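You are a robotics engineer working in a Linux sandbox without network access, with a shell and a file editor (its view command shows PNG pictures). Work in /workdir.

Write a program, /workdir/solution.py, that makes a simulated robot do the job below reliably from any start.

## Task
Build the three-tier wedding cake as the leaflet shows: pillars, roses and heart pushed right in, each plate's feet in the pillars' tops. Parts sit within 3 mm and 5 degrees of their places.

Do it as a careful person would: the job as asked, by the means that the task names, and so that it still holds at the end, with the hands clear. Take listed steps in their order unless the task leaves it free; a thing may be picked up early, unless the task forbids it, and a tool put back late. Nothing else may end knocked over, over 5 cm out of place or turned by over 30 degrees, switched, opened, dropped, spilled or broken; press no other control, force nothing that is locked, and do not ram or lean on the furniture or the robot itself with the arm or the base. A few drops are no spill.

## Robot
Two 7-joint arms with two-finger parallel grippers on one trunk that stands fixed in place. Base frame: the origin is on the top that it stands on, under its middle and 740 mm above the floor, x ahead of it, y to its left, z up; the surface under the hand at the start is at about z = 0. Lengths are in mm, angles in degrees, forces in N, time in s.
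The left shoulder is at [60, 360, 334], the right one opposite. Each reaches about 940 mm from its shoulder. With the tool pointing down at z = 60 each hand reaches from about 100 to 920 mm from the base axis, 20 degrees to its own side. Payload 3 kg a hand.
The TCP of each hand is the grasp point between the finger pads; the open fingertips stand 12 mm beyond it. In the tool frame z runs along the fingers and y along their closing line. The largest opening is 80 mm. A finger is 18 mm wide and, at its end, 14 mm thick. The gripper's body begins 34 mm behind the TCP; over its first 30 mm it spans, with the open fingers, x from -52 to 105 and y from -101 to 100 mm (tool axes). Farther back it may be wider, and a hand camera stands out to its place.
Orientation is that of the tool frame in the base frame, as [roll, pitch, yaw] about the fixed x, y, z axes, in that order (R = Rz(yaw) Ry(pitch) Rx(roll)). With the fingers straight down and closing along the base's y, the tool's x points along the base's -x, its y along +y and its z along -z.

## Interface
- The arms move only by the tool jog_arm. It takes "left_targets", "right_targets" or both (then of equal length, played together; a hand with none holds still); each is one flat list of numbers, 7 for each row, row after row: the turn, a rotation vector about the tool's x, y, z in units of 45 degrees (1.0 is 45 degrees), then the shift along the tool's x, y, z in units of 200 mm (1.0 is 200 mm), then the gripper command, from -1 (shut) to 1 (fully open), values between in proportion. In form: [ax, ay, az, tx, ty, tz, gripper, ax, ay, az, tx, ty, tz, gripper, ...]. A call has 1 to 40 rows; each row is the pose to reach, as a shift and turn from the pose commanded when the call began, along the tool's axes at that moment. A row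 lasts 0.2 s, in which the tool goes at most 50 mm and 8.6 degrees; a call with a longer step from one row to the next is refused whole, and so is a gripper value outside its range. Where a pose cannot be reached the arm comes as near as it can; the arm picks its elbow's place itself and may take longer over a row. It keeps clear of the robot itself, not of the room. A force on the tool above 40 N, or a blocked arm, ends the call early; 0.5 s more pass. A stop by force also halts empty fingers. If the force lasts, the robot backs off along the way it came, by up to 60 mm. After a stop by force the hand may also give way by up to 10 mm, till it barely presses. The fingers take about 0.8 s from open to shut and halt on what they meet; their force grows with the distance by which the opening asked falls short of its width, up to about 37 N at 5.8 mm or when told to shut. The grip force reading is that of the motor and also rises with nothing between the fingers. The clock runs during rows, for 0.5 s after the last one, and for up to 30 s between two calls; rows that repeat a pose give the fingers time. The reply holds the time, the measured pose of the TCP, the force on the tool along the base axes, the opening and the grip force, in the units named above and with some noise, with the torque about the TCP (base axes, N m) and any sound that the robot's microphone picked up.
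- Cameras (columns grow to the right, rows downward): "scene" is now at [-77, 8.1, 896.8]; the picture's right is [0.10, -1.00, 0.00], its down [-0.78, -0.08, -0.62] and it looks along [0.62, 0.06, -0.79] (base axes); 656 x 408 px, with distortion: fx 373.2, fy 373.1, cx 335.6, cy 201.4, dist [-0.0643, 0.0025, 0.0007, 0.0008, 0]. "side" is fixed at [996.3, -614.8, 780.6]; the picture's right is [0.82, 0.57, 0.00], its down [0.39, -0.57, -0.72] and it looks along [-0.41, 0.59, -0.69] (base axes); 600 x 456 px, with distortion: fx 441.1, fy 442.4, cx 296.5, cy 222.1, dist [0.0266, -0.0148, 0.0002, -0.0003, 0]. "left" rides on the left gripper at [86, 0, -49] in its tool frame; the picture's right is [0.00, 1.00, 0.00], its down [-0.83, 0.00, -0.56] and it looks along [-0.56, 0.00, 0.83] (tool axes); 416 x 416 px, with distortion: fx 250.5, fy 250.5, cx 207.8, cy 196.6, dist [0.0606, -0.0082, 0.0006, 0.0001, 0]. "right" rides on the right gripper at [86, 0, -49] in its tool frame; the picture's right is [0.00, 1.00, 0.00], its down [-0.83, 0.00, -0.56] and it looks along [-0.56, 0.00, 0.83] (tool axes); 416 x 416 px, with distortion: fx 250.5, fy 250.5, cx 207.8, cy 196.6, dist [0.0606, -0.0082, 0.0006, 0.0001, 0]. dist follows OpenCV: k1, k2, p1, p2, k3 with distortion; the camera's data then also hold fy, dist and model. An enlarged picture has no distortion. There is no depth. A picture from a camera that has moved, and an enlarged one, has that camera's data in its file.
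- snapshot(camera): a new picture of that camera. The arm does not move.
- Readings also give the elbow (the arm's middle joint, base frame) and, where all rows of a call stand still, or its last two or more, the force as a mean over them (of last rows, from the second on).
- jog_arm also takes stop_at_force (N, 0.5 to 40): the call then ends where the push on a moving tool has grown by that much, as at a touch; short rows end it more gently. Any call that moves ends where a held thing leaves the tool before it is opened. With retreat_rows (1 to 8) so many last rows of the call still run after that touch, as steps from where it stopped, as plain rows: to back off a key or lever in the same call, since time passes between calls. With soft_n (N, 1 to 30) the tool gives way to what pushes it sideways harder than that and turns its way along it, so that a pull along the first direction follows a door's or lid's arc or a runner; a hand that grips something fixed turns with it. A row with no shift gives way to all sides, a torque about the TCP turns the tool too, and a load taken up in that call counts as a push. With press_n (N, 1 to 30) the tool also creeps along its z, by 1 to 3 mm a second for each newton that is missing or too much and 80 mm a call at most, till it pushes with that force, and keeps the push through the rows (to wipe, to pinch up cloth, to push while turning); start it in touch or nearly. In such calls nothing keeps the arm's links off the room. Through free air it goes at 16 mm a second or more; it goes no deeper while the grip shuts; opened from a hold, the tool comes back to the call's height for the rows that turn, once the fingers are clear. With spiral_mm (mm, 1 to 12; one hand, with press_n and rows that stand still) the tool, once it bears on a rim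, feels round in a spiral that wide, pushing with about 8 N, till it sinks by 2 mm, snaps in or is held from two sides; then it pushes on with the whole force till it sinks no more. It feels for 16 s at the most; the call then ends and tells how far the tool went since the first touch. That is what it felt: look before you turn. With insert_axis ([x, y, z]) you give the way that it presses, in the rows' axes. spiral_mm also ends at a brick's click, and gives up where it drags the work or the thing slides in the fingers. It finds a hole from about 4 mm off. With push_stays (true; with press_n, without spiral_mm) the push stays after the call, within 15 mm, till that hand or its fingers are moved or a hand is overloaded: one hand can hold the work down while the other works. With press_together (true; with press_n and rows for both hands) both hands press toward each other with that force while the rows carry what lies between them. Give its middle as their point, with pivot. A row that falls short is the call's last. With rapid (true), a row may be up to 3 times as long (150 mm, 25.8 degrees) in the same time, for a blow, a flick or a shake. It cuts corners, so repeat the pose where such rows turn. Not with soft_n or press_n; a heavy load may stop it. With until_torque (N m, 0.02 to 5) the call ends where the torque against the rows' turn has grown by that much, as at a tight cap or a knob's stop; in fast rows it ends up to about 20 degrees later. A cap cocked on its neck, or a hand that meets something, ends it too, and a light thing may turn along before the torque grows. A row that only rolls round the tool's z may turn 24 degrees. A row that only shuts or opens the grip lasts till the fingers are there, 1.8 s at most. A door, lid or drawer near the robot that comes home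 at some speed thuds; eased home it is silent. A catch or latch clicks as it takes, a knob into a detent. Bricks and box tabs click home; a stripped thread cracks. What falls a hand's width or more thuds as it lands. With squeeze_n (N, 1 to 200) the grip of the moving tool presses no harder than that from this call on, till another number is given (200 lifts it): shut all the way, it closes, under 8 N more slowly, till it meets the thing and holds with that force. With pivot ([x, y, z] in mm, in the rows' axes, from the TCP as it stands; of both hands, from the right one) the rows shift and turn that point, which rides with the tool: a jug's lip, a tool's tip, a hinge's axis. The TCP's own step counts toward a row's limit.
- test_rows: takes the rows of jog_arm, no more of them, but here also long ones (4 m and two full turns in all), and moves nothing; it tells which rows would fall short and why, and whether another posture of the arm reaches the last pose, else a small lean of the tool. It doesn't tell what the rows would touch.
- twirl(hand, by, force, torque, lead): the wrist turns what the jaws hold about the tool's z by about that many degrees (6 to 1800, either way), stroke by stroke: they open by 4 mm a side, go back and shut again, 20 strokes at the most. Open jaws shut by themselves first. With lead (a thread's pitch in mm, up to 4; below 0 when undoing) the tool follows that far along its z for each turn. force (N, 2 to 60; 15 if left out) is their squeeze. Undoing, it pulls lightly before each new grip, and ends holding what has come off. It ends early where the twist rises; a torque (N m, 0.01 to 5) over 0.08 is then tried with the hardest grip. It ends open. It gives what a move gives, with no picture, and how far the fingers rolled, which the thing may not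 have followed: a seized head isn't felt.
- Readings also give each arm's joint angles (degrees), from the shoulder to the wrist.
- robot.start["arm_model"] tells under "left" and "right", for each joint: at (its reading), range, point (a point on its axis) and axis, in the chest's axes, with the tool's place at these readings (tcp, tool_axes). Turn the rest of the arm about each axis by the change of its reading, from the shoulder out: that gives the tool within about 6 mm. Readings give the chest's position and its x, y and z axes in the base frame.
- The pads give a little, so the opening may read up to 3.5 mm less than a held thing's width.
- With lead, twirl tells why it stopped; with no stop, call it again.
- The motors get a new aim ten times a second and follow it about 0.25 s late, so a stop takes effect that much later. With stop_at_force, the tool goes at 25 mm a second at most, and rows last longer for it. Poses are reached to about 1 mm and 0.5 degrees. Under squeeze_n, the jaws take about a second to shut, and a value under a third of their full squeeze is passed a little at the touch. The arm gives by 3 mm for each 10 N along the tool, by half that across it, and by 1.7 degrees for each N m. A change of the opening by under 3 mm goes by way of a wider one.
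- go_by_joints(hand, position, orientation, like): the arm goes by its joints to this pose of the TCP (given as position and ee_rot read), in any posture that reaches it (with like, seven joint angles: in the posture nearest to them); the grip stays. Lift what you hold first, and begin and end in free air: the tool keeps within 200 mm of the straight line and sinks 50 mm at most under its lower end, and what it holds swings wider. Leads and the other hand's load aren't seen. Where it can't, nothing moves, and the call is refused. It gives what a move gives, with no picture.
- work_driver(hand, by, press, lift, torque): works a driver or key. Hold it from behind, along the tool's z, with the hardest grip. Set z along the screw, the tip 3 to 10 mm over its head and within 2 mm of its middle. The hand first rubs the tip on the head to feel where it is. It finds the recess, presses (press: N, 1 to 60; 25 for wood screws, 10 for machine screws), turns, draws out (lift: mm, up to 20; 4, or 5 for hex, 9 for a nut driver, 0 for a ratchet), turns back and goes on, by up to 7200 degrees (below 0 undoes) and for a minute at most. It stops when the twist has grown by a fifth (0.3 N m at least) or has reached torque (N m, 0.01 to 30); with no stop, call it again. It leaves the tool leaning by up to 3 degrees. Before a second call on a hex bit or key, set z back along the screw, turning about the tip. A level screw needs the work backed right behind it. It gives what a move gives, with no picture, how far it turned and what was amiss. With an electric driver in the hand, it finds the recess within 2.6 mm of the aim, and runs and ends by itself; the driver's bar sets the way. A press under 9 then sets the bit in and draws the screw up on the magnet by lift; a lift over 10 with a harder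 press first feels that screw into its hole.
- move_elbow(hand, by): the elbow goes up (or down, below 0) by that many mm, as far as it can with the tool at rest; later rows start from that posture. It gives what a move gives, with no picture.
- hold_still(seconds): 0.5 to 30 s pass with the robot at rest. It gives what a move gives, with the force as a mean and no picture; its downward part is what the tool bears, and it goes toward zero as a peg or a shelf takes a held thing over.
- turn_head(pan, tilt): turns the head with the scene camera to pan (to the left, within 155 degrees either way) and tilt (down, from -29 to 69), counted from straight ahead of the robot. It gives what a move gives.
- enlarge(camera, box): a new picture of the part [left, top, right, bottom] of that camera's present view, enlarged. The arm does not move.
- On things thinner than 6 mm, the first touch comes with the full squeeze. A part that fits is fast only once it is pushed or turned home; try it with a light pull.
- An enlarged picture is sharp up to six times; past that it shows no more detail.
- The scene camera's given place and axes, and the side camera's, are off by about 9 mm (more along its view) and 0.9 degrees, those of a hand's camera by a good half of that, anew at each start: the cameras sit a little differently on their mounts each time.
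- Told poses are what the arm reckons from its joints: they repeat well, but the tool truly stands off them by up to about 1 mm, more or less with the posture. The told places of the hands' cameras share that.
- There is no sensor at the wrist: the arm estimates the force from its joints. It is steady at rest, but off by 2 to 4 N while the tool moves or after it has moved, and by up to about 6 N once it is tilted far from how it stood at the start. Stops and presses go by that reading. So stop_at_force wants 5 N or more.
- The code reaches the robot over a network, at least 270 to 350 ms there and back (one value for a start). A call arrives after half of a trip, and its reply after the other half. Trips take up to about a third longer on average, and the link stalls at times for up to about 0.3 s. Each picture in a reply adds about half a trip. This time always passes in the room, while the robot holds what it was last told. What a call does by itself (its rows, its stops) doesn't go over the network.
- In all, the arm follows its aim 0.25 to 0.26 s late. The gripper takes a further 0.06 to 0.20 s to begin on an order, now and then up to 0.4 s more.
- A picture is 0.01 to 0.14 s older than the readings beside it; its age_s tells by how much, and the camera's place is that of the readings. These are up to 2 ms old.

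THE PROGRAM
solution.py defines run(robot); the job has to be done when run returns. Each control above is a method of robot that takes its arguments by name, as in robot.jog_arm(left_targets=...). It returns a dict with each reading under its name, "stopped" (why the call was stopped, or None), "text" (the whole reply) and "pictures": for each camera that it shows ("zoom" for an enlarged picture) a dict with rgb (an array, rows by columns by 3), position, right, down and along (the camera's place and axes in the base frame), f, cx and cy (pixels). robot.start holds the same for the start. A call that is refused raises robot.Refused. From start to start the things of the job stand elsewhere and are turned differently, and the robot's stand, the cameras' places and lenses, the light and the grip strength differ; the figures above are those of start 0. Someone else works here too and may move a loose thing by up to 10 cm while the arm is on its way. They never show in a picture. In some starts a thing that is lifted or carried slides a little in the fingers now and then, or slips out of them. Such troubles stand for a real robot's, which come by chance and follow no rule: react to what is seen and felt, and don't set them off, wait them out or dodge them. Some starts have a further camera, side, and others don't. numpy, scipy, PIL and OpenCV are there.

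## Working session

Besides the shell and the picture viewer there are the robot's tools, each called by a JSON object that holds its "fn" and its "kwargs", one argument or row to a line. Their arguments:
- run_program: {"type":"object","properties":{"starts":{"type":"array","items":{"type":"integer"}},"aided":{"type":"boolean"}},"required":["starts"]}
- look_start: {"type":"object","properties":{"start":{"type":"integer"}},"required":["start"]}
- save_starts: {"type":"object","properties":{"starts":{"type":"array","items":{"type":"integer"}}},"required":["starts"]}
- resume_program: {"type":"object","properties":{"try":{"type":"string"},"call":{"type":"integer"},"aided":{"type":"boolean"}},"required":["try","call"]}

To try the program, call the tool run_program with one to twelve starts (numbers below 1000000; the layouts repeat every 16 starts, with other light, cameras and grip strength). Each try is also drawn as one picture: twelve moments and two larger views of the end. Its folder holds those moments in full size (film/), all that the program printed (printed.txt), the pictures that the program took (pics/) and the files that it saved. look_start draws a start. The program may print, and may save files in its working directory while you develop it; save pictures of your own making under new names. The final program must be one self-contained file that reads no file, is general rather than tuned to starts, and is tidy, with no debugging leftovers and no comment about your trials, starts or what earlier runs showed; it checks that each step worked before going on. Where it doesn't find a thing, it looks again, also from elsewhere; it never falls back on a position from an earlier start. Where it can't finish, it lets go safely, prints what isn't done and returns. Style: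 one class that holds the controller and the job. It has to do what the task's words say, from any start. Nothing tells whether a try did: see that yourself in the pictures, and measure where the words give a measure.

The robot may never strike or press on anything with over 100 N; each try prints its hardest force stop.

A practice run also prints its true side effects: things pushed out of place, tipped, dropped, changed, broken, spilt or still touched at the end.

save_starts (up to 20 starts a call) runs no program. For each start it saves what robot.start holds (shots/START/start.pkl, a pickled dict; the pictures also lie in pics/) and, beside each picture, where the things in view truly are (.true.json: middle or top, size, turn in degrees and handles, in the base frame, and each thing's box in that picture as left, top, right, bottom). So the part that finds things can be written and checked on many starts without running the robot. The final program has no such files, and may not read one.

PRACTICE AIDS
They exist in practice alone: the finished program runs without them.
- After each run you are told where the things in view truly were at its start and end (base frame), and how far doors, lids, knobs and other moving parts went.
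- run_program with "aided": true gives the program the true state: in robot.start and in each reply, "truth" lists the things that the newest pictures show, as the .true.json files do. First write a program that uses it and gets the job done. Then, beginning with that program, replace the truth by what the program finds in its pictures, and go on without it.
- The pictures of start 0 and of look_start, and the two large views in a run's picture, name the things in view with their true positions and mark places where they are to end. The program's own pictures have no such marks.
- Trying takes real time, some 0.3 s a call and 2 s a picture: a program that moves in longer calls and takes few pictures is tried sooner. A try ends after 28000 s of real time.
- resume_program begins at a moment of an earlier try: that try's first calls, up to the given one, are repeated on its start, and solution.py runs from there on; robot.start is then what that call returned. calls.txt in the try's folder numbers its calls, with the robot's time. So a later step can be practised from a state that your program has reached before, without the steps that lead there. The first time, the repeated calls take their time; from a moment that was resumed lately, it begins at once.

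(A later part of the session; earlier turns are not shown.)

```bash
cd /workdir && cat src/c_motion.py
```

```text
class Setback(Exception):
    """A step did not go as planned."""


class CakeBuilder:
    def __init__(self, robot):
        self.robot = robot
        self.reading = robot.start
        self.random = np.random.default_rng(0)
        self.things, self.fixtures, self.given_up, self.overviews = [], [], [], {}
        self.arms = {hand: self.describe_arm(hand) for hand in HANDS}

    # ---------------------------------------------------------------- the arms

    def describe_arm(self, hand):
        start = self.robot.start
        model, camera = start["arm_model"][hand], start["pictures"][hand]
        chest, tool, lens = np.eye(4), np.eye(4), np.eye(4)
        chest[:3] = np.c_[np.transpose(start["chest axes"]), start["chest position"]]
        tool[:3] = np.c_[np.transpose(model["tool_axes"]), model["tcp"]]
        lens[:3] = np.c_[camera["right"], camera["down"], camera["along"], camera["position"]]
        points = carry(chest, model["point"])
        axes = np.array(model["axis"]) @ chest[:3, :3].T
        axes /= norm(axes, axis=1, keepdims=True)
        screws = np.zeros((7, 4, 4))
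        screws[:, :3, :3] = np.cross(np.eye(3), axes[:, None])
        screws[:, :3, 3] = np.cross(points, axes)
        told = frame(start[hand + "_position"], *start[hand + "_ee_rot"][::-1])
        return SimpleNamespace(
            points=points, axes=axes, screws=screws, squares=screws @ screws, tool=chest @ tool,
            zero=np.array(model["at"]), limits=np.array(model["range"]).T + [[5], [-5]],
            camera=camera, mount=inv(told) @ lens, skew=np.eye(4), focus=1.0, icing=np.log([210, 200, 180]), bias=np.zeros(3),
            aim=told, gap=80.0, load=None)

    def call(self, control, **arguments):
        reply = getattr(self.robot, control)(**arguments)
        if "left_position" in reply:
            self.reading = reply
        return reply

    def tool(self, hand):
        at = self.reading[hand + "_position"] + self.arms[hand].bias
        return frame(at, *self.reading[hand + "_ee_rot"][::-1])

    def joints(self, hand):
        return np.array(self.reading[hand + "_joint angles"], float)

    def gap(self, hand):
        return self.reading[hand + "_finger_gap"]

    def jog(self, paths, step=45, turn=8, rest=1, **options):
        """Moves one or both tools through their lists of poses. Returns whether the moves went all the way."""
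        rows = {}
        for hand, path in paths.items():
            poses = [self.arms[hand].aim] + list(path)
            rows[hand] = [pose for a, b in zip(poses, poses[1:]) for pose in line(a, b, step, turn)]
        count = max(map(len, rows.values())) + rest
        for first in range(0, count, 40):
            for hand, poses in rows.items():
                arm, targets = self.arms[hand], []
                part = [poses[min(i, len(poses) - 1)] for i in range(first, min(first + 40, count))]
                for pose in part:
                    targets += [*turn_between(arm.aim, pose) / 45, *(inv(arm.aim) @ pose)[:3, 3] / 200, arm.gap / 40 - 1]
                options[hand + "_targets"] = [float(value) for value in targets]
                arm.aim = part[-1]
            stopped = self.call("jog_arm", **options)["stopped"]
            short = any(np.greater(apart(self.tool(hand), self.arms[hand].aim), (6, 3)).any() for hand in rows)
            if stopped or short:
                for hand in rows:
                    self.arms[hand].aim = self.tool(hand)
                return False
        return True

    def move(self, hand, *path, **options):
        if not self.jog({hand: path}, **options):
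            raise Setback(f"the {hand} hand did not get where it should")

    def ease(self, hand, *path, **options):
        """A short, exact move, which takes out what is left between the commanded and the measured pose."""
        lag = inv(self.tool(hand)) @ self.arms[hand].aim
        return self.jog({hand: [pose @ lag for pose in path]}, **options)

    def grip(self, hand, gap, force=200):
        """Opens or shuts the fingers and returns the opening that they reach."""
        self.arms[hand].gap = gap
        self.jog({hand: [self.arms[hand].aim]}, rest=0 if gap else 3, squeeze_n=force)
        return self.gap(hand)

    # ---------------------------------------------------------------- kinematics

    def forward(self, hand, joints):
        """The tool's pose and each joint's place and axis at these joint angles."""
        arm = self.arms[hand]
        angles = np.radians(joints - arm.zero)[:, None, None]
        links = np.eye(4) + np.sin(angles) * arm.screws + (1 - np.cos(angles)) * arm.squares
        links[0, :3, 3] += arm.bias
        for i in range(1, 7):
            links[i] = links[i - 1] @ links[i]
        points = carry(links, arm.points[:, None])[:, 0]
        return links[6] @ arm.tool, points, (links[:, :3, :3] @ arm.axes[:, :, None])[:, :, 0]

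    def inverse(self, hand, goal, joints, swivel=None):
        """Joint angles for a pose, found from the given ones; with swivel the elbow is drawn to that side."""
        low, high = self.arms[hand].limits
        for attempt in range(45):
            pose, points, axes = self.forward(hand, joints)
            spin = cv2.Rodrigues(goal[:3, :3] @ pose[:3, :3].T)[0][:, 0]
            error = np.r_[(goal[:3, 3] - pose[:3, 3]) / 300, spin]
            jacobian = np.r_[np.cross(axes, pose[:3, 3] - points).T / 300, axes.T]
            solver = jacobian.T @ inv(jacobian @ jacobian.T + 1e-3 * np.eye(6))
            change = np.degrees(solver @ error)
            if swivel is not None and attempt < 25:
                pull = (np.array([0, 0, swivel, 0, 0, 0, 0]) - joints) * [0.1, 0, 0.5, 0, 0.2, 0, 0]
                pull += np.maximum(low + 20 - joints, 0) - np.maximum(joints - high + 20, 0)
                change += pull - solver @ jacobian @ pull
            if norm(error) < 3e-3 and np.abs(change).max() < 0.7:
                return joints
            joints = np.clip(joints + change / max(1, np.abs(change).max() / 20), low, high)
        return None

    def roll(self, hand, pose):
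        """Roughly the angle of the last joint at a pose."""
        bearing = heading(pose[:3, 3] - self.arms[hand].points[1])
        return wrap(SIDE[hand] * (heading(pose[:3, 1]) - 90 - bearing) + 45) - 45

    def postures(self, hand, goal):
        """The postures that reach a pose, the more natural ones first."""
        shoulder = self.arms[hand].points[1]
        if norm(goal[:3, 3] - 210 * goal[:3, 2] - shoulder) > 815:
            return
        bearing, roll = -SIDE[hand] * heading(goal[:3, 3] - shoulder), self.roll(hand, goal)
        for swivel in (0, 50, -50):
            for wrist in (roll, -45 + (-150 if roll > -45 else 150)):
                seed = np.clip([bearing, 15, 0, 110, 0, 70, wrist], *self.arms[hand].limits)
                joints = self.inverse(hand, goal, seed, swivel)
                if joints is not None:
                    yield joints
                    break
            else:
                return

    def follow(self, hand, poses, joints):
        """The postures in which the arm would pass along a path, or None if it cannot."""
        way = [joints]
        for a, b in zip(poses, poses[1:]):
            for pose in line(a, b, 45, 15):
                way.append(self.inverse(hand, pose, way[-1]))
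                if way[-1] is None:
                    return None
        return way

    # ---------------------------------------------------------------- clearance and planning

    def limbs(self, hand, joints):
        """Spheres (x, y, z, radius) that cover the forearm and the wrist."""
        pose, points, axes = self.forward(hand, joints)
        back = axes[4] * np.sign(axes[4] @ (points[3] - points[4]))
        forearm = points[4] + FOREARM[:, :2] @ np.array([back, -SIDE[hand] * axes[5]])
        wrist = carry(pose, [(0, 0, -165), (0, 0, -205), (0, 0, -245)])
        return np.r_[np.c_[forearm, FOREARM[:, 2]], np.c_[wrist, np.full(3, 50)]]

    @staticmethod
    def gripper_solids(pose, gap):
        parts = [((0, 0, -42), (21, 100, 8)), ((0, 0, -105), (30, 103, 55)), ((-41, 0, -64), (12, 19, 20))]
        for side in (1, -1):
            parts += [((0, side * (gap / 2 + 7), 3), (9.5, 7.5, 10)), ((0, side * (gap / 2 + 14), -20), (10, 12, 14))]
        return [box(pose @ frame(at), half) for at, half in parts]

    def arm_solids(self, hand, joints=None, pad=20):
        joints = self.joints(hand) if joints is None else joints
        pose = self.forward(hand, joints)[0]
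        solids = [drum(frame(ball[:3]), 0, 0, 0, ball[3]) for ball in self.limbs(hand, joints)]
        solids += self.gripper_solids(pose, self.gap(hand)) + [box(pose @ frame((90, 0, -66)), (18, 16, 18))]
        for solid in solids:
            solid.pad += pad
        return solids

    @staticmethod
    def solids(thing):
        into = inv(thing.pose)
        return [SimpleNamespace(**{**vars(solid), "into": solid.into @ into}) for solid in thing.kind.solids]

    def clutter(self, *spared):
        return [solid for thing in self.things if not any(thing is other for other in spared)
                for solid in self.solids(thing)]

    def obstacles(self, *spared):
        """The table first, then the wall and the things; until the leaflet is found, all the room it might take."""
        return [TABLE, WALL] + self.fixtures + self.clutter(*spared) + ([] if self.having(LEAFLET) else [NEAR_SIDE])

    @staticmethod
    def hand_points(gap, load=None):
        finger = FINGER + [0, gap / 2, 0, 0]
        points = [PALM, finger, finger * [1, -1, 1, 1]]
        if load is not None:
            points.append(np.c_[carry(load.grasp, load.kind.bulk[:, :3]), load.kind.bulk[:, 3]])
        return np.concatenate(points)

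    @staticmethod
    def clearance(balls, solids, pose=np.eye(4), enough=40):
        """The least distance between the solids and spheres that are given in the frame of pose."""
        points, radii = carry(pose, balls[:, :3]), balls[:, 3]
        middle = (points.min(0) + points.max(0))[None] / 2
        extent = (norm(points - middle, axis=1) + radii).max()
        for solid in solids:
            if distance(solid, middle)[0] - extent < enough:
                enough = min(enough, (distance(solid, points) - radii).min())
        return enough

    def plan(self, hand, options, solids, gap=None, spare=10, every_posture=False):
        """Yields the options that the arm can carry out, best first, each with the postures along its path.

        An option has a path of poses and a cost; room of less than spare mm round the hand adds to the cost.
        """
        waiting = sorted(options, key=lambda option: option.cost)
        for option in waiting:
            option.room = None
        while waiting:
            option = waiting.pop(0)
            if option.room is None:
                option.room, points = spare, self.hand_points(getattr(option, "gap", gap or self.gap(hand)))
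                for pose in sorted(option.path, key=lambda pose: pose[2, 3]):
                    if option.room >= 0 and self.clearance(points, solids[:1], pose) >= 0:
                        option.room = self.clearance(points, solids[1:], pose, option.room)
                    else:
                        option.room = -1
                if option.room >= 0:
                    option.cost += 100 * (1 - option.room / spare) ** 2
                    waiting = sorted([option] + waiting, key=lambda option: option.cost)
                continue
            for joints in self.postures(hand, option.path[0]):
                way = self.follow(hand, option.path, joints)
                if way and all(self.clearance(self.limbs(hand, q), solids) > 8 for q in way):
                    yield SimpleNamespace(**vars(option), way=way)
                    if not every_posture:
                        break

    def effort(self, hand, pose):
        """A cost for getting the tool to a pose, which is higher for a twisted wrist and for a long reach."""
        arm, roll, wrist = self.arms[hand], self.roll(hand, pose), pose[:3, 3] - 210 * pose[:3, 2]
        return (0.1 * abs(roll - self.joints(hand)[6]) + max(abs(roll + 45) - 125, 0) + 0.03 * norm(pose[:3, 3] - arm.aim[:3, 3])
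                + 0.2 * max(norm(wrist - arm.points[1]) - 680, 0) + 0.1 * max(-SIDE[hand] * wrist[1] - 100, 0))

    def route(self, hand, goal, joints, solids):
        """A way up, across and down to a pose: the poses across, and the posture after them."""
        arm = self.arms[hand]
        points = self.hand_points(self.gap(hand), arm.load)

        def room(q):
            return min(self.clearance(points, solids, self.forward(hand, q)[0], 20),
                       self.clearance(self.limbs(hand, q), solids, enough=20))

        ends = (arm.aim, self.joints(hand)), (goal, joints)
        least = [min(room(q) - 3, 0) for _, q in ends]
        for detour, height in product((False, True), (0, 170, 240, 320, 400, 480)):
            tops, corners = [], []
            for (pose, q), allowed in zip(ends, least):
                for rise in np.linspace(1, 0, 4) * max(height - pose[2, 3], 0):
                    way = self.follow(hand, [pose, moved(pose, rise * UP)], q)
                    if way and all(room(q) >= allowed for q in way[1:]):
                        break
                tops.append(moved(pose, rise * UP))
                corners.append(way[-1] if way else q)
            if detour:
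                corners.insert(1, next(self.postures(hand, self.parking(hand, height))))
            across = [q for a, b in zip(corners, corners[1:])
                      for q in np.linspace(a, b, int(np.abs(b - a).max() / 4) + 3)[1:]]
            need = np.minimum(15, np.minimum(np.arange(len(across)) * 3 + room(corners[0]),
                                             np.arange(len(across))[::-1] * 3 + room(corners[-1])) - 2)
            if all(room(q) >= wanted for q, wanted in zip(across, need)):
                poses = [tops[0]]
                path = [self.forward(hand, q)[0] for q in across[:-1]] + [tops[1]]
                for pose, later in zip(path, path[1:]):
                    if np.greater(apart(poses[-1], later), (45, 8)).any():
                        poses.append(pose)
                return poses + [tops[1]], corners[-1]
        return None

    def travel(self, hand, goal, joints):
        """Takes the tool round all known things to a pose; the other arm makes way if it has to."""
        arm, other = self.arms[hand], OTHER[hand]
        route = self.route(hand, goal, joints, self.obstacles() + self.arm_solids(other))
        if route is None and not self.is_parked(other) and norm(goal - self.parking(hand)) > 1:
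            self.park(other)
            route = self.route(hand, goal, joints, self.obstacles() + self.arm_solids(other))
        if route is None:
            raise Setback(f"there is no free way for the {hand} hand")
        poses, posture = route
        arrived = self.jog({hand: poses if norm(poses[0] - arm.aim) > 0.01 else poses[1:]})
        if not arrived and self.reading["stopped"]:
            raise Setback(f"the {hand} hand met something on its way")
        if not arrived or norm(self.limbs(hand, self.joints(hand)) - self.limbs(hand, posture), axis=1).max() > 60:
            angles = Rotation.from_matrix(poses[-1][:3, :3]).as_euler("xyz", degrees=True)
            reply = self.call("go_by_joints", hand=hand, position=(poses[-1][:3, 3] - arm.bias).tolist(),
                              orientation=angles.tolist(), like=posture.tolist())
            arm.aim = self.tool(hand) if reply["stopped"] else poses[-1]
        if norm(goal - arm.aim) > 0.01:
            self.move(hand, goal)

    @staticmethod
    def parking(hand, height=420):
        return frame((340, 530 * SIDE[hand], max(height, 420))) @ DOWN

    def is_parked(self, hand):
        return apart(self.arms[hand].aim, self.parking(hand))[0] < 5

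    def park(self, hand):
        if not self.is_parked(hand):
            self.travel(hand, self.parking(hand), next(self.postures(hand, self.parking(hand))))

    def go(self, hand, option):
        """Goes to the start of a planned path, after parking the other arm if that stands in the path."""
        solids = self.arm_solids(OTHER[hand], pad=30)
        points = self.hand_points(self.gap(hand))
        if any(min(self.clearance(points, solids, self.forward(hand, q)[0]),
                   self.clearance(self.limbs(hand, q), solids)) < 0 for q in option.way):
            self.park(OTHER[hand])
        self.travel(hand, option.path[0], option.way[0])
```

```bash
cd /workdir && cat src/d_look.py src/e_fit.py
```

```text
    # ---------------------------------------------------------------- pictures

    def photo(self, hand, point=None, size=0):
        """A picture from a hand's camera: all that it sees, or a field size mm wide round a point."""
        arm = self.arms[hand]
        width = arm.camera["rgb"].shape[0]
        corner, side = np.zeros(2), width
        if point is not None:
            x, y, depth = carry(inv(self.tool(hand) @ arm.mount @ arm.skew), [point])[0]
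            side = np.clip(size * arm.camera["f"] / depth, width / 6, width)
            middle = np.array([x, y]) * arm.camera["f"] / depth + [arm.camera["cx"], arm.camera["cy"]]
            corner = np.clip(middle - side / 2, 0, width - side)
        picture = self.call("enlarge", camera=hand, box=[int(v) for v in (*corner, *corner + side)])["pictures"]["zoom"]
        told = np.eye(4)
        told[:3] = np.c_[picture["right"], picture["down"], picture["along"], picture["position"]]
        view = SimpleNamespace(hand=hand, told=told, rgb=picture["rgb"].astype(np.float32), told_f=picture["f"],
                               middle=np.array([picture["cx"], picture["cy"]]), maps={}, grippers=[
                solid for side in HANDS
                for solid in self.gripper_solids(self.tool(side), self.gap(side))])
        return self.rectify(view)

    def rectify(self, view):
        """Gives a picture its camera's pose and focal length as far as they are calibrated."""
        arm = self.arms[view.hand]
        view.pose, view.f = moved(view.told @ arm.skew, arm.bias), view.told_f * arm.focus
        return view

    @staticmethod
    def project(view, points):
        local = carry(inv(view.pose), points)
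        return local[..., :2] / np.maximum(local[..., 2:], 1) * view.f + view.middle

    @staticmethod
    def unproject(view, pixels, z):
        """Where the rays through these pixels meet the level z."""
        rays = np.c_[(pixels - view.middle) / view.f, np.ones(len(pixels))] @ view.pose[:3, :3].T
        return view.pose[:3, 3] + rays * ((z - view.pose[2, 3]) / np.minimum(rays[:, 2:], -1e-3))

    @staticmethod
    def sample(image, pixels, outside=0):
        flat = pixels.reshape(-1, pixels.shape[-2], 2).astype(np.float32)
        values = cv2.remap(image, flat, None, cv2.INTER_LINEAR, borderValue=(outside,) * 4)
        return values.reshape(pixels.shape[:-1] + image.shape[2:])

    def viewpoints(self, hand, point, slants, ranges, solids, yaws=range(0, 360, 30), near=25):
        """Options for looking at a point, slanted from the vertical by so much, with nothing in the line of sight."""
        arm, options = self.arms[hand], []
        for (i, slant), (j, reach), yaw in product(enumerate(slants), enumerate(ranges), yaws):
            lens = frame(point, yaw + 90, 0, 180 - slant) @ frame((0, 0, -reach))
            sight = np.linspace(point, lens[:3, 3], int(reach / 10))[int(near / 10):-3]
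            if self.clearance(np.c_[sight, np.linspace(0, 4, len(sight))], solids, enough=1) > 0:
                pose = lens @ inv(arm.mount @ arm.skew)
                options.append(SimpleNamespace(path=[pose], yaw=yaw, cost=12 * (i + j) + self.effort(hand, pose)))
        return options

    def look(self, hand, point, size, slants=(34, 20, 48), ranges=(230, 290), at=None, **more):
        """Brings a hand's camera to bear on a point (of the thing at) and takes a picture."""
        options = self.viewpoints(hand, point, slants, ranges, self.obstacles(at), **more)
        option = next(self.plan(hand, options, self.obstacles(), spare=25), None)
        if option is None:
            raise Setback(f"the {hand} camera cannot look at {np.round(point)}")
        self.go(hand, option)
        return self.photo(hand, point, size)

    # ---------------------------------------------------------------- holes and the cameras' calibration

    def holes(self, view, z):
        """The round dark holes in bright level surfaces at the height z: rows of x, y, z and radius."""
        grey = cv2.GaussianBlur(view.rgb.mean(2), (0, 0), 0.7)
        scale = view.f / norm(self.unproject(view, np.array([grey.shape]) / 2, z)[0] - view.pose[:3, 3])
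        ground = cv2.morphologyEx(grey, cv2.MORPH_CLOSE, np.ones((int(12 * scale) * 2 + 3,) * 2, np.uint8))
        shade = grey / (ground + 1)
        count, labels, stats, _ = cv2.connectedComponentsWithStats((shade < 0.75).astype(np.uint8))
        spokes, found = ring(1, 32), []
        for label in np.nonzero((stats[:, 4] > 6) & (stats[:, 4] < 500 * scale ** 2))[0]:
            rows, columns = np.nonzero(labels == label)
            points = self.unproject(view, np.c_[columns, rows], z)
            centre = points.mean(0)
            spread = np.sqrt(np.maximum(np.linalg.eigvalsh(np.cov(points[:, :2].T)), 0)) * 2
            radius = spread.mean()
            if shade[rows, columns].min() > 0.5 or spread[0] < 0.7 * spread[1] or not 2.5 < radius < 11:
                continue
            for _ in range(2):
                steps = np.linspace(radius - 2 - 1 / scale, radius + 2 + 2 / scale, 80)
                values = self.sample(grey, self.project(view, centre + spokes[:, None] * steps[:, None]))
                outer = values[:, -8:].mean(1, keepdims=True)
                radii = steps[-1 - np.argmax(values[:, ::-1] < 0.8 * outer, 1)]
                terms = np.c_[spokes[:, :2], np.ones(len(spokes))]
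                *shift, radius = circle = np.linalg.lstsq(terms, radii, rcond=None)[0]
                centre[:2] += shift
            if np.std(radii - terms @ circle) < 0.3 + 0.3 / scale and outer.min() > 0.7 * outer.max():
                found.append([*centre, radius])
        return np.array(found).reshape(-1, 4)

    @staticmethod
    def triangle(holes, radius, tolerance=0.08):
        """The frame of three big holes that lie evenly round a circle, with x to the one nearest the robot."""
        best, pose = tolerance, None
        for three in combinations(holes[holes[:, 3] > 6, :3], 3):
            centre = np.mean(three, 0)
            arms = (three - centre)[:, :2] @ [1, 1j]
            error = np.abs(np.abs(arms) / radius - 1).max()
            if error < best:
                best, pose = error, frame(centre, 180 + wrap(np.angle((arms ** 3).sum(), deg=True) / 3 - 180, 120))
        return pose

    def calibrate(self, hand, tier):
        """Finds how the camera really sits on the hand from several views of the bottom tier's six holes."""
        arm, sightings = self.arms[hand], []
        pattern = BOTTOM.sockets
        bearing = heading(tier.pose[:3, 3] - arm.points[1])
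        for turn, slant, reach in (-140, 22, 300), (-80, 42, 230), (-10, 45, 300), (25, 15, 220), (85, 30, 260):
            yaws = bearing + SIDE[hand] * turn + np.array([-12, 0, 12])
            try:
                view = self.look(hand, tier.pose[:3, 3], 215, (slant, 34), (reach, 320), tier, yaws=yaws)
            except Setback:
                continue
            holes = self.holes(view, BOTTOM.top)
            pose = self.triangle(holes, norm(pattern[0]))
            if pose is not None:
                tier.pose = pose
                gaps = norm(carry(pose, pattern)[:, None] - holes[:, :3], axis=2)
                seen = gaps.min(1) < 5
                sightings.append((view, pattern[seen], self.project(view, holes[gaps.argmin(1)[seen], :3])))
        if len(sightings) < 4:
            raise Setback("the bottom tier's holes were not seen often enough")

        def misfit(x):
            arm.skew, arm.focus, errors = twist(x[:6]), 1 + x[6] / 100, [x[:7] / [60, 60, 60, 6, 6, 6, 6]]
            for view, points, pixels in sightings:
                seen = self.project(self.rectify(view), carry(frame(x[7:10], x[10]), points))
                errors.append((seen - pixels).ravel() * 250 / view.f)
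            return np.concatenate(errors)

        arm.bias = np.zeros(3)
        start = np.r_[np.zeros(7), tier.pose[:3, 3], 180 + wrap(heading(tier.pose[:3, 0]) - 180, 120)]
        result = least_squares(misfit, start, loss="soft_l1", f_scale=0.3)
        error = np.sqrt(np.mean(misfit(result.x) ** 2))
        if error > 0.6:
            arm.skew, arm.focus = np.eye(4), 1.0
            raise Setback(f"the {hand} camera's views of the bottom tier do not agree")
        spots = carry(tier.pose, np.r_[ring(25, 24), ring(65, 24)])
        icing = np.concatenate([self.sample(view.rgb, self.project(view, spots)) for view, _, _ in sightings])
        arm.icing = np.log(icing[icing.max(1) <= min(245, np.median(icing.max(1)))] + 4).mean(0)
        return frame(result.x[7:10], result.x[10])

    # ---------------------------------------------------------------- finding shapes in pictures

    def colour(self, view, name):
        """How much each pixel has the named colour, from 0 to 1, judged against the cake's icing."""
        if name not in view.maps:
            light = np.log(cv2.GaussianBlur(view.rgb, (0, 0), 0.8) + 4) - self.arms[view.hand].icing
            red, blue = light[..., 0] - light[..., 1], light[..., 2] - light[..., 1]
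            margins = {
                "table": [(blue - red - 0.24) / 0.1],
                "pale": [(0.24 - blue + red) / 0.1, (0.1 - red) / 0.08, (blue + 0.12) / 0.08, (light[..., 1] + 0.65) / 0.25],
                "wood": [(red - 0.08) / 0.1, (-0.07 - blue) / 0.16, (red + 0.52 * blue) / 0.05],
                "gold": [(-0.2 - blue) / 0.16, (-0.5 * blue - red) / 0.05, (red + 0.02) / 0.05],
                "rose": [np.maximum(np.minimum(red - 0.42, blue), np.minimum(-0.03 - red, -0.1 - blue)) / 0.15]}[name]
            view.maps[name] = np.clip(np.min(margins, 0) + 0.5, 0, 1).astype(np.float32)
        return view.maps[name]

    def edges(self, view, name, blur):
        """At one scale: the picture's gradient tensor, and the gradient of the named colour."""
        def slopes(image):
            image = cv2.GaussianBlur(image, (0, 0), blur) * (blur * 2.5 / 8)
            return cv2.Sobel(image, -1, 1, 0), cv2.Sobel(image, -1, 0, 1)

        if blur not in view.maps:
            x, y = slopes(np.log(view.rgb + 25))
            view.maps[blur] = np.dstack([(x * x).sum(2), (x * y).sum(2), (y * y).sum(2)])
        if (name, blur) not in view.maps:
            view.maps[name, blur] = np.dstack(slopes(self.colour(view, name)))
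        return view.maps[blur], view.maps[name, blur]

    def visible(self, view, points, solids):
        """Which points lie inside the picture with nothing in front of them."""
        pixels = self.project(view, points)
        seen = ((pixels > 3) & (pixels < view.rgb.shape[0] - 4)).all(1)
        rays = view.pose[:3, 3] - points
        reach = norm(rays, axis=1).min()
        steps = np.r_[1.5, np.arange(5, 40, 5), np.arange(40, reach - 35, 9)][:, None, None]
        sight = points + steps * rays / norm(rays, axis=1, keepdims=True)
        bundle = sight.mean(1)
        girth = norm(sight - bundle[:, None], axis=2).max(1)
        for solid in solids + view.grippers:
            near = distance(solid, bundle) < girth
            if near.any():
                seen &= distance(solid, sight[near].reshape(-1, 3)).reshape(-1, len(points)).min(0) > 0
        return seen

    def outline(self, view, sort, pose, solids):
        """Visible points on a thing's outline, in its own frame, with their outward normals in the picture."""
        faces = [face for face in sort.faces if carry(inv(pose), [view.pose[:3, 3]])[0, 2] > face[0, 2] + 30]
        hulls = []
        for piece in sort.pieces + faces:
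            pixels = self.project(view, carry(pose, piece))
            order = cv2.convexHull(pixels.astype(np.float32), returnPoints=False)[:, 0]
            order = np.r_[order, order[0]]
            along = np.diff(pixels[order], axis=0)
            normals = along[:, ::-1] * (1, -1) / (norm(along, axis=1, keepdims=True) + 1e-9)
            hulls.append((piece[order], np.r_[0, np.cumsum(norm(along, axis=1))], normals,
                          (normals * pixels[order[:-1]]).sum(1)))
        spacing = sum(hull[1][-1] for hull in hulls) / 220
        points, outward = [], []
        for i, (corners, lengths, normals, _) in enumerate(hulls):
            stations = np.arange(spacing / 2, lengths[-1], spacing)
            spots = np.column_stack([np.interp(stations, lengths, column) for column in corners.T])
            normals = normals[np.searchsorted(lengths, stations) - 1]
            beyond = self.project(view, carry(pose, spots)) + 0.7 * normals
            free = np.ones(len(spots), bool)
            for j, hull in enumerate(hulls[:len(sort.pieces)]):
                if j != i and i < len(sort.pieces):
                    free &= (beyond @ hull[2].T - hull[3]).max(1) > 0
            points.append(spots[free])
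            outward.append(normals[free] * (-1 if i >= len(sort.pieces) and sort.peg else 1))
        points, outward = np.concatenate(points), np.concatenate(outward)
        seen = self.visible(view, carry(pose, points), solids)
        return points[seen], outward[seen]

    def match(self, view, sort, poses, outline, blur):
        """How well each point of the outline lies on an edge of the picture, for each of the poses."""
        points, (x, y) = outline[0], outline[1].T
        pixels = self.project(view, carry(poses, points))
        tensor, slope = (self.sample(image, pixels) for image in self.edges(view, sort.colour, blur))
        across = tensor[..., 0] * x * x + 2 * tensor[..., 1] * x * y + tensor[..., 2] * y * y
        across, along = np.sqrt(np.abs([across, tensor[..., 0] + tensor[..., 2] - across]))
        edge = across / (across + 0.15) - along / (along + 0.15)
        return edge - 0.5 * (slope[..., 0] * x + slope[..., 1] * y)

    def fit(self, sort, pose, views, spread, solids, axes=np.eye(4), rounds=10):
        """The pose near the given one at which a thing's outline suits the pictures best, and how well it does.

        spread says by how much the pose may be off: three shifts and three turns, in the given axes.
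        """
        pivot = axes.copy()
        pivot[:3, 3] = carry(pose, [sort.middle])[0]
        local, spread = inv(pivot) @ pose, np.array(spread, float)
        mean, shape = np.zeros(6), np.eye(6)
        for step in range(rounds):
            if step % 3 == 0:
                outlines = [self.outline(view, sort, pivot @ twist(mean * spread) @ local, solids) for view in views]
                seen = [(view, outline) for view, outline in zip(views, outlines) if len(outline[0]) > 15]
                if not seen:
                    return pose, 0.0
            trials = mean + self.random.standard_normal((300 if step < 2 else 120, 6)) @ shape.T
            poses = pivot @ twist(trials * spread) @ local
            scores = -0.002 * (trials ** 2).sum(1)
            for view, outline in seen:
                scatter = np.median(self.project(view, carry(poses[:30], outline[0][::8])).std(0).max(1))
                blur = 2 ** int(np.clip(np.log2(scatter + 1e-9) - 0.5, 0, 3))
                scores += self.match(view, sort, poses, outline, blur).mean(1) / len(seen)
            best = trials[np.argsort(-scores)[:16]]
            mean = best.mean(0)
            shape = np.linalg.cholesky(0.9 * np.cov(best.T) + 0.2 * shape @ shape.T + 1e-9 * np.eye(6))
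        pose = pivot @ twist(mean * spread) @ local
        return pose, self.quality(sort, pose, views, solids)

    def quality(self, sort, pose, views, solids):
        """How surely the pictures show the thing at this pose: near 0 for not at all, over 0.4 for plainly."""
        marks = []
        for view in views:
            outline, core = self.outline(view, sort, pose, solids), carry(pose, sort.core)
            core = core[self.visible(view, core, solids)]
            if len(outline[0]) > 15 and len(core) > 5:
                filled = self.sample(self.colour(view, sort.colour), self.project(view, core)).mean()
                blur = 1.5 if view.f < 2.2 * norm(core[0] - view.pose[:3, 3]) else 3
                scores, normals = self.match(view, sort, pose[None], outline, blur)[0], outline[1]
                pinned = np.linalg.eigvalsh(normals.T * np.maximum(scores, 0.01) @ normals)
                typical = np.sort(scores)[len(scores) // 10:-len(scores) // 4].mean()
                marks.append(typical * min(1, filled / 0.7) * min(1, 5 * pinned[0] / pinned[1], len(core) / 18))
        return float(np.mean(marks)) if marks else 0.0

    def accounted_for(self, view, colour):
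        """The pixels that known things of a colour take up."""
        taken = np.zeros(view.rgb.shape[:2], np.uint8)
        for thing in self.things:
            for piece in thing.kind.pieces if thing.kind.colour == colour else []:
                points = carry(thing.pose, piece)
                if carry(inv(view.pose), points)[:, 2].min() > 50:
                    cv2.fillConvexPoly(taken, cv2.convexHull(self.project(view, points).round().astype(np.int32)), 1)
        return cv2.dilate(taken, np.ones((3, 3), np.uint8)) > 0

    def guesses(self, sort, view, levels):
        """Poses of rest, on surfaces at these levels, in which a thing would cover a new patch of its colour."""
        solids, mask = self.clutter(), self.colour(view, sort.colour)
        scale = view.f / (view.pose[2, 3] - 40)
        stride = max(1, int(sort.width * scale / 6))
        small = cv2.resize(mask, None, fx=0.25, fy=0.25, interpolation=cv2.INTER_AREA)
        standout = mask - 0.8 * cv2.resize(cv2.GaussianBlur(small, (0, 0), 0.1 * sort.width * scale), mask.shape)
        standout[self.accounted_for(view, sort.colour)] = 0
        pixels = np.argwhere(cv2.blur(standout, (stride, stride))[::stride, ::stride] > 0.22)[:, ::-1] * stride
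        found = []
        for level, stance in product(levels, sort.stances if len(pixels) else []):
            middle, neck = carry(moved(stance, level * UP), [sort.middle, (sort.peg + 3) * UP])
            spots = self.unproject(view, pixels, middle[2])
            spots = spots[(np.abs(spots[:, :2] - (560, 40)) < (400, 640)).all(1)]
            for solid in solids:
                spots = spots[(distance(solid, spots) > 0) & (distance(solid, spots + neck - middle) > 0)]
            if level:
                spots = spots[np.min([distance(solid, spots * (1, 1, 0) + (0, 0, level - 2)) for solid in solids], 0) < 0]
            if len(spots):
                shifts = spots - middle + level * UP
                scores = self.sample(standout, self.project(view, carry(stance, sort.core) + shifts[:, None])).mean(1)
                found += [(scores[i], moved(stance, shifts[i])) for i in np.argsort(-scores)[:25] if scores[i] > 0.1]
        return [pose for _, pose in sorted(found, key=lambda guess: -guess[0])]

    def search(self, sort, view, count, levels):
        """Where a picture may show further things of a sort: pairs of pose and quality."""
        tried, found = [], []
        for pose in self.guesses(sort, view, levels):
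            spot = carry(pose, [sort.middle])[0]
            if len(tried) < 4 * count + 3 and not any(norm(spot - other) < 0.8 * sort.width and pose[:3, 2] @ axis > 0.5
                                                      and abs(spot[2] - other[2]) < 5 for other, axis in tried):
                tried.append((spot, pose[:3, 2]))
                size, turn = 2 + sort.width / 14, 0 if sort.round and tilt(pose) < 45 else 6
                found.append(self.fit(sort, pose, [view], (size, size, 0, 0, 0, turn), self.clutter(), rounds=7))
        return found
```

```bash
cd /workdir && cat src/f_find.py src/h_tiers.py
```

```text
    # ---------------------------------------------------------------- keeping track of the things

    def having(self, sort):
        return [thing for thing in self.things if thing.kind is sort]

    def add(self, sort, pose, placed=False):
        self.things.append(SimpleNamespace(kind=sort, pose=pose, placed=placed, studied=placed))
        return self.things[-1]

    def forget(self, thing):
        self.things = [other for other in self.things if other is not thing]

    @staticmethod
    def centre(sort, pose):
        return carry(pose, [sort.middle])[0]

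    def carriers(self, sort):
        return [hand for hand, arm in self.arms.items() if arm.load is not None and arm.load.kind is sort]

    def missing(self, sort):
        return sort.count - len(self.carriers(sort)) - len(self.having(sort))

    @staticmethod
    def nearer_first(point):
        return HANDS if point[1] > 0 else HANDS[::-1]

    def take_stock(self, view, sorts, levels):
        """Drops the loose things that a picture shows to be gone, then adds the missing ones that it shows."""
        for thing in [thing for thing in self.things if not thing.placed]:
            sort, solids = thing.kind, self.clutter(thing)
            if (self.visible(view, carry(thing.pose, sort.core), solids).mean() > 0.7
                    and self.fit(sort, thing.pose, [view], (2, 2, 0, 0, 0, 1), solids, rounds=6)[1] < 0.15):
                self.forget(thing)
        for sort in filter(self.missing, sorts):
            hits = self.search(sort, view, self.missing(sort), levels if sort.peg else (0,))
            for pose, mark in sorted(hits, key=lambda hit: -hit[1]):
                core = carry(pose, sort.core)
                if mark > 0.25 and self.missing(sort) and not any(
                        self.covered(view, core, other) for other in self.things if other.kind.colour == sort.colour):
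                    close = self.photo(view.hand, core.mean(0), 1.3 * sort.length + 50)
                    pose, mark = self.fit(sort, pose, [close], self.slack(sort, pose, 2, 0), self.clutter(), rounds=8)
                    if sort.peg and 0.6 * sort.sure < mark < sort.sure:
                        pose, mark = self.fit(sort, pose, [close], (2, 2, 0, 4, 4, 4), self.clutter())
                    if mark > sort.sure:
                        self.add(sort, pose)

    def covered(self, view, points, thing):
        """Whether most of these points fall on a known thing of a like size in the picture."""
        hull = cv2.convexHull(self.project(view, carry(thing.pose, thing.kind.bulk[:, :3])).astype(np.float32))
        inside = [cv2.pointPolygonTest(hull, tuple(pixel), False) > 0 for pixel in self.project(view, points)]
        return np.mean(inside) > 0.5 and thing.kind.width < 3 * np.ptp(points, axis=0).max()

    @staticmethod
    def slack(sort, pose, across, up):
        """How far a thing at rest may be off a pose, for a fit: an upright one stays upright."""
        lean = 0 if tilt(pose) < 1 else 4
        return across, across, up, lean, lean, 0 if sort.round and not lean else 4

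    def scan(self, sorts=KINDS):
        """Looks over the table from one station after another until nothing of these sorts is missing."""
        for number, (hand, point, slants, reach, yaws) in enumerate(STATIONS):
            if not any(map(self.missing, sorts)):
                break
            try:
                if self.arms[OTHER[hand]].aim[2, 3] < 300:
                    self.park(OTHER[hand])
                view = self.look(hand, np.array(point), 2000, slants, (reach,), yaws=yaws, near=200)
            except Setback:
                continue
            tops = {round(thing.pose[2, 3]) for sort in (BOTTOM, MIDDLE, TOP) for thing in self.having(sort)}
            self.take_stock(view, sorts, (0, 12, BLOCK_HEIGHT, *tops) if number > 2 else (0,))
            self.overviews[number], view.maps = view, {}
        blocks = [solid for thing in self.things if thing.kind.colour == "wood" for solid in self.solids(thing)]
        for part in [thing for thing in self.things if thing.kind.peg and not thing.studied]:
            if tilt(part.pose) > 1 or all(distance(solid, part.pose[None, :3, 3])[0] > -5 for solid in blocks):
                self.study(part)

    def study(self, part):
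        """Makes out, from two sides, how a part that is out of its block lies, and what is next to it."""
        sort, spot = part.kind, self.centre(part.kind, part.pose)
        hand = self.nearer_first(spot)[0]
        views = [self.look(hand, spot, 230, (25, 12, 40), (260, 320), part)]
        yaws = heading(views[0].pose[:3, 2]) + np.r_[70:300:20]
        views.append(self.look(hand, spot, 230, (30, 42, 15), (260, 320), part, yaws=yaws))
        self.forget(part)
        for thing in self.things:
            if not thing.placed and norm(self.centre(thing.kind, thing.pose) - spot) < 130:
                pose, mark = self.fit(thing.kind, thing.pose, views, self.slack(thing.kind, thing.pose, 2, 0), self.clutter(thing))
                thing.pose = self.squared(thing.kind, pose) if mark > thing.kind.sure else thing.pose
        level = max(carry(part.pose, sort.bulk[:, :3])[:, 2].min(), 0) if tilt(part.pose) > 45 else 0
        hits = [hit for view in views for hit in self.search(sort, view, 1, {0, level if level > 8 else 0})]
        best = sort.sure, None
        for pose in [part.pose] + [pose for pose, _ in sorted(hits, key=lambda hit: -hit[1])[:5]]:
            if norm(self.centre(sort, pose) - spot) < 60:
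                for lean in (0, 10) if tilt(pose) < 1 else (10,):
                    turn = 0 if sort.round and not lean else 8
                    pose, mark = self.fit(sort, pose, views, (4, 4, 5, lean, lean, turn), self.clutter(), rounds=14)
                    best = max(best, (mark - lean / 200, pose), key=lambda entry: entry[0])
        if best[1] is not None:
            self.add(sort, self.squared(sort, best[1])).studied = True

    @staticmethod
    def squared(sort, pose):
        """A round part's pose with its x level, since its turn about its own axis means nothing."""
        return spun(pose, np.cross(UP, pose[:3, 2])) if sort.round and tilt(pose) > 1 else pose

    def refit(self, thing, views):
        """Brings a thing's pose up to date from these pictures; it is forgotten if the last one does not show it."""
        sort, solids = thing.kind, self.clutter(thing)
        spread = self.slack(sort, thing.pose, 3, 1.5 if sort.peg and len(views) > 1 else 0)
        pose, _ = self.fit(sort, thing.pose, views, spread, solids)
        if self.quality(sort, pose, views[-1:], solids) < 0.6 * sort.sure:
            self.forget(thing)
            raise Setback(f"the {sort.name} is no longer where it was")
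        thing.pose = spun(pose, thing.pose[:3, 0]) if sort.round else pose

    def survey(self):
        """Looks for whatever is missing; a block or the leaflet that a whole scan did not show is not sought again."""
        self.scan([sort for sort in KINDS if not any(sort is lost for lost in self.given_up)])
        self.given_up = [sort for sort in (LEAFLET, PILLAR_BLOCK, FLOWER_BLOCK) if self.missing(sort)]

    def loose(self, sort):
        """The things of a sort that are still to be placed, upright ones first."""
        self.survey()
        things = [thing for thing in self.having(sort) if not thing.placed]
        if not things:
            raise Setback(f"no {sort.name} was found")
        return sorted(things, key=lambda thing: (round(tilt(thing.pose) / 30), thing.studied))

    def orient(self):
        """Finds the bottom tier, calibrates both cameras on it and ties both arms to one frame."""
        self.things = []
        self.scan([BOTTOM])
        if self.missing(BOTTOM):
            raise Setback("the bottom tier was not found")
        tier = self.things[0]
        poses = {hand: self.calibrate(hand, tier) for hand in HANDS[::-1]}
        middle = np.mean([pose[:3, 3] for pose in poses.values()], 0)
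        tier.pose = frame((*middle[:2], BOTTOM.top), heading(sum(pose[:3, 0] for pose in poses.values())))
        tier.placed, self.overviews = True, {}
        for hand, arm in self.arms.items():
            arm.bias = tier.pose[:3, 3] - poses[hand][:3, 3]
            arm.aim = moved(arm.aim, arm.bias)

    # ---------------------------------------------------------------- the upper tiers

    def measure(self, tier, view):
        """A tier's pose from the holes in its top and, for the top tier, from its six pink dots; None if unseen."""
        holes = self.holes(view, tier.pose[2, 3])
        holes = holes[norm(holes[:, :3] - tier.pose[:3, 3], axis=1) < tier.kind.radius]
        if tier.kind is not TOP:
            return self.triangle(holes, norm(tier.kind.sockets[0]))
        if len(holes) != 1:
            return None
        red = cv2.GaussianBlur(np.log(view.rgb[..., 0] + 4) - np.log(view.rgb[..., 1] + 4), (0, 0), 2)
        dots = ring(39, 360, -9)
        facing = dots[:, :2] @ (view.pose[:2, 3] - holes[0, :2]) > 0
        pink = (self.sample(red, self.project(view, dots + holes[0, :3])) * facing).reshape(6, 60).sum(0)
        return frame(holes[0, :3], 180 + wrap(np.argmax(pink), 60))

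    def locate(self, tier, *levels):
        """Finds a tier's pose from where both cameras' lines of sight cross; its top is likely at one of the levels."""
        sightings, views, yaws = [], [], np.r_[0:360:20]
        for hand in self.nearer_first(tier.pose[:3, 3])[::-1]:
            view = self.look(hand, tier.pose[:3, 3], 2.6 * tier.kind.plate, (34, 45, 25), (260, 330), tier, yaws=yaws)
            pose = self.measure(tier, view)
            if pose is None:
                self.forget(tier)
                raise Setback(f"the {tier.kind.name} is not where it should be")
            ray = view.pose[:3, 3] - pose[:3, 3]
            sightings.append((pose, ray / ray[2]))
            views.append(view)
            yaws = heading(view.pose[:3, 2]) + np.r_[70:300:20]
        (first, one), (second, two) = sightings
        rise = (second - first)[:3, 3] @ (one - two) / norm(one - two) ** 2
        rise = next((level - first[2, 3] for level in levels if abs(first[2, 3] + rise - level) < 2.5), rise)
        yaw = heading(first[:3, 0])
        yaw += wrap(heading(second[:3, 0]) - yaw, 60) / 2
        tier.pose = frame((first[:3, 3] + second[:3, 3] + rise * (one + two)) / 2, yaw)
        pose, mark = self.fit(tier.kind, tier.pose, views, (3, 3, 1.5, 4, 4, 0), self.clutter(tier), rounds=14)
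        if tilt(pose) > 3 and mark > 0.35:
            tier.pose = pose

    def tier_seat(self, sort):
        """Where a tier belongs: on the pillars of the tier below, turned as that is."""
        post = TALL if sort is MIDDLE else SHORT
        return moved(self.having(post.tier)[0].pose, (post.height - post.peg + sort.height) * UP)

    def confirm(self, sort):
        """Checks that a tier which was just let go stands with its feet in the pillars' tops."""
        seat = self.tier_seat(sort)
        tier = self.add(sort, seat)
        self.locate(tier, seat[2, 3])
        turn = heading(tier.pose[:3, 0]) - heading(seat[:3, 0])
        tier.pose = tier.pose @ frame(yaw=wrap(turn, 60 if sort is TOP else 120) - turn)
        if np.greater(apart(tier.pose, seat), (2.5, 4)).any():
            raise Setback(f"the {sort.name} does not sit on its pillars")
        tier.placed = True

    def waiting_tier(self, sort):
        """Finds a tier that is to be put on; if it is nowhere on the table, it may stand askew on the cake."""
        try:
            tier = self.loose(sort)[0]
        except Setback:
            tier = self.add(sort, self.tier_seat(sort))
        self.locate(tier, *[stance[2, 3] for stance in sort.stances])
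        return tier

    def leave_riser(self, sort, pose):
        if abs(pose[2, 3] - sort.top) < 3:
            riser = SimpleNamespace(solids=[drum(np.eye(4), sort.riser, 0, RISER_HEIGHT)])
            self.fixtures += self.solids(SimpleNamespace(kind=riser, pose=frame((*pose[:2, 3], 0))))

    @staticmethod
    def cradle(pose, bearing, lean, out):
        """The tool's pose when the sides of its open fingers stand out mm off the rim of the middle tier's plate."""
        reach = np.sqrt(MIDDLE.plate ** 2 - (CRADLE_GAP / 2) ** 2) + out
        return pose @ frame(yaw=bearing) @ frame((reach, 0, 2 - MIDDLE.height), 180, -lean) @ DOWN @ frame((9, 0, -5))

    def best_cradle(self, tier, stages):
        """The best options, by hand, for both hands to hold the middle tier between them through these stages."""
        pairs = []
        for lean, bearing in product((24, 21.5, 19, 16), range(0, 360, 6)):
            if -25 < wrap(bearing + heading(tier.pose[:3, 0]) - 90) + 90 < 205:
                pairs.append([])
                for hand, side in zip(HANDS, (bearing, bearing + 180)):
                    path = [self.cradle(pose, side, lean, out) for pose, out in stages]
                    cost = (24 - lean) ** 2 + max(abs(self.roll(hand, path[1]) + 45) - 110, 0)
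                    pairs[-1].append(SimpleNamespace(path=path, side=side, lean=lean, cost=cost))
        solids, least, best = self.obstacles(tier), np.inf, None
        for pair in sorted(pairs, key=lambda pair: pair[0].cost + pair[1].cost):
            if pair[0].cost + pair[1].cost >= least:
                break
            plans = [self.plan(hand, [option], solids, CRADLE_GAP, 15, True) for hand, option in zip(HANDS, pair)]
            for (i, left), (j, right) in product(*map(enumerate, plans)):
                ways = [[option.way[int(n)] for n in np.linspace(0, len(option.way) - 1, 10)] for option in (left, right)]
                room = min(self.clearance(self.limbs("left", one), self.arm_solids("right", two, 0), enough=70)
                           for one, two in zip(*ways))
                cost = left.cost + right.cost + (70 - room) ** 2 / 40 + 20 * (bool(i) + bool(j))
                if room > 15 and cost < least:
                    least, best = cost, {"left": left, "right": right}
        return best

    def sag(self, hand, pose):
        """How far below a pose the cradled middle tier hangs on one hand's side, going by its pink ribbon."""
        view = self.photo(hand, self.centre(MIDDLE, pose), 240)
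        side = frame(pose[:3, 3], heading(view.pose[:3, 3] - pose[:3, 3]))
        heights = np.arange(-68, -25, 0.25)
        colours = self.sample(view.rgb, self.project(view, carry(side, lattice([58], range(-15, 16, 3), heights))))
        red = (np.log(colours[:, 0] + 4) - np.log(colours[:, 1] + 4)).reshape(-1, len(heights)).mean(0)
        band = np.convolve(red - np.median(red), np.full(45, 1 / 45), "same")
        return RIBBON - heights[band.argmax()] if band.max() > 0.15 else np.inf

    def mount_middle(self, sort):
        """Carries the middle tier by the rim of its plate, pressed lightly between both hands, onto the pillars."""
        tier = self.waiting_tier(sort)
        found, seat = tier.pose, self.tier_seat(sort)
        start = frame(carry(found, [-sort.height * UP])[0] + sort.height * UP, heading(found[:3, 0]))
        lifted, over = moved(start, (seat[2, 3] + HOVER - start[2, 3]) * UP), moved(seat, HOVER * UP)
        raised, low, across = moved(start, 15 * UP), moved(seat, (FOOT + 1) * UP), glide(lifted, over)
        stages = [(moved(start, 90 * UP), CLEAR), (moved(start, 40 * UP), CLEAR), (start, CLEAR), (start, SNUG)]
        stages += [(pose, SNUG) for pose in [lifted] + across[5::6] + [over, low]]
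        pair = self.best_cradle(tier, stages + [(low, CLEAR), (moved(low, 90 * UP), CLEAR)])
        if pair is None:
            raise Setback("the hands cannot get at the middle tier from both sides")

        def both(poses, out=SNUG, **options):
            return self.jog({hand: [self.cradle(pose, option.side, option.lean, out) for pose in poses]
                             for hand, option in pair.items()}, **options)

        def squeeze(pose, out=SNUG):
            return both([pose], 1, step=3) and both([pose], out, step=0.4)

        def loosen(pose):
            """Opens slowly, so that the tier stays in the middle while it springs back and slides down."""
            both([pose], 1, step=0.25)
            both([pose], CLEAR, step=2)

        def leave(pose):
            both([moved(pose, 90 * UP)], CLEAR, step=20)

        self.park("right")
        for hand in HANDS:
            self.arms[hand].gap = CRADLE_GAP
            self.travel(hand, pair[hand].path[0], pair[hand].way[0])
        self.refit(tier, [self.photo(hand, self.centre(sort, start), 240) for hand in HANDS])
        if apart(tier.pose, found)[0] > 3:
            raise Setback("the middle tier was moved")
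        if not (both([moved(start, 30 * UP)], CLEAR) and both([start], CLEAR, step=5, stop_at_force=8)):
            leave(start)
            raise Setback("the hands met something beside the middle tier")
        gripped = squeeze(start) and both(glide(start, raised))
        if not gripped or max(abs(self.sag(hand, raised)) for hand in HANDS) > 4:
            both([start], step=3)
            loosen(start)
            leave(start)
            raise Setback("the middle tier did not come up between the hands")
        self.forget(tier)
        self.leave_riser(sort, start)
        if not both(glide(raised, lifted) + across):
            both([lifted] + glide(lifted, start), step=15, turn=2)
            loosen(start)
            leave(start)
            raise Setback("the middle tier could not be carried to the cake")
        sag = np.mean([self.sag(hand, over) for hand in HANDS])
        if sag > 12:
            both([over], CLEAR)
            leave(over)
            raise Setback("the middle tier slipped from between the hands")
        low = moved(low, sag * UP)
        both(glide(over, low), rest=2)
        loosen(low)
        for out in -2, -4, SNUG:
            if all(abs(self.sag(hand, seat)) < 1.5 for hand in HANDS):
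                break
            low = moved(seat, 3 * UP)
            squeeze(low, out)
            loosen(low)
        leave(low)
        self.confirm(sort)

    def feet_show(self, before, after, pose):
        """How plainly feet have appeared under the top tier, between two pictures taken from one place."""
        points = (ring(32, 3, -TOP.height)[:, None] + lattice((-1, 0, 1), (-1, 0, 1), (-5, -4, -3))).reshape(-1, 3)
        old, new = (np.log(self.sample(view.rgb, self.project(view, carry(pose, points))) + 25) for view in (before, after))
        return np.abs(new - old).mean()

    def placings(self, hand, grasp):
        """Yields the ways to stand the top tier, held like this, on its pillars."""
        options = []
        for turn in (0, 120, -120):
            seat = self.tier_seat(TOP) @ frame(yaw=turn)
            path = [moved(seat @ inv(grasp), rise * UP) for rise in (FOOT + HOVER, 0, 60)]
            options.append(SimpleNamespace(path=path, seat=seat, cost=abs(turn) + self.effort(hand, path[1])))
        return self.plan(hand, options, self.obstacles(), gap=80)

    def mount_top(self, sort):
        """Takes the top tier gently by its sides, makes sure of where its feet are and stands it on the pillars."""
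        if not self.carriers(sort):
            tier = self.waiting_tier(sort)
            choice = next(((hand, option) for hand in self.nearer_first(tier.pose[:3, 3])
                           for option in self.approaches(hand, tier) if any(self.placings(hand, inv(option.grip.tool)))), None)
            if choice is None:
                raise Setback("the top tier cannot be reached")
            self.take(choice[0], tier, choice[1])
            self.leave_riser(sort, tier.pose)
        hand = self.carriers(sort)[0]
        load = self.arms[hand].load
        work = next(self.placings(hand, load.grasp), None)
        if work is None:
            raise Setback("the top tier cannot be put on as it is held")
        feet, levels = work.seat[:3, 3] + (15 - sort.height) * UP, []
        eyes = self.post_lookout(hand, work, feet, None, (90, 94, 87), range(0, 360, 60))
        if len(eyes) < 2:
            raise Setback("the top tier's feet cannot be watched")
        for rise in FOOT + 9, FOOT + 3:
            views = [self.photo(eye, feet + 20 * UP, 150) for eye in eyes]
            self.gauge(hand, views)
            held = self.tool(hand) @ load.grasp
            levels.append(views[1])
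            if tilt(held) > 10:
                raise Setback("the top tier turned in the fingers")
            if len(levels) == 2:
                right, wrong = (self.feet_show(*levels, held @ frame(yaw=yaw)) for yaw in (0, 60))
                if wrong > 1.5 * right:
                    load.grasp = load.grasp @ frame(yaw=np.copysign(60, wrap(180 - heading(load.origin[:3, 0]))))
                if right < 1.5 * wrong:
                    raise Setback("the top tier's feet are not over the pillars")
            self.ease(hand, moved(work.seat, rise * UP) @ inv(load.grasp), step=8, turn=3, rest=2)
        self.ease(hand, moved(work.seat, (FOOT - 2) * UP) @ inv(load.grasp), step=1, stop_at_force=5)
        self.let_go(hand)
        self.confirm(sort)
```

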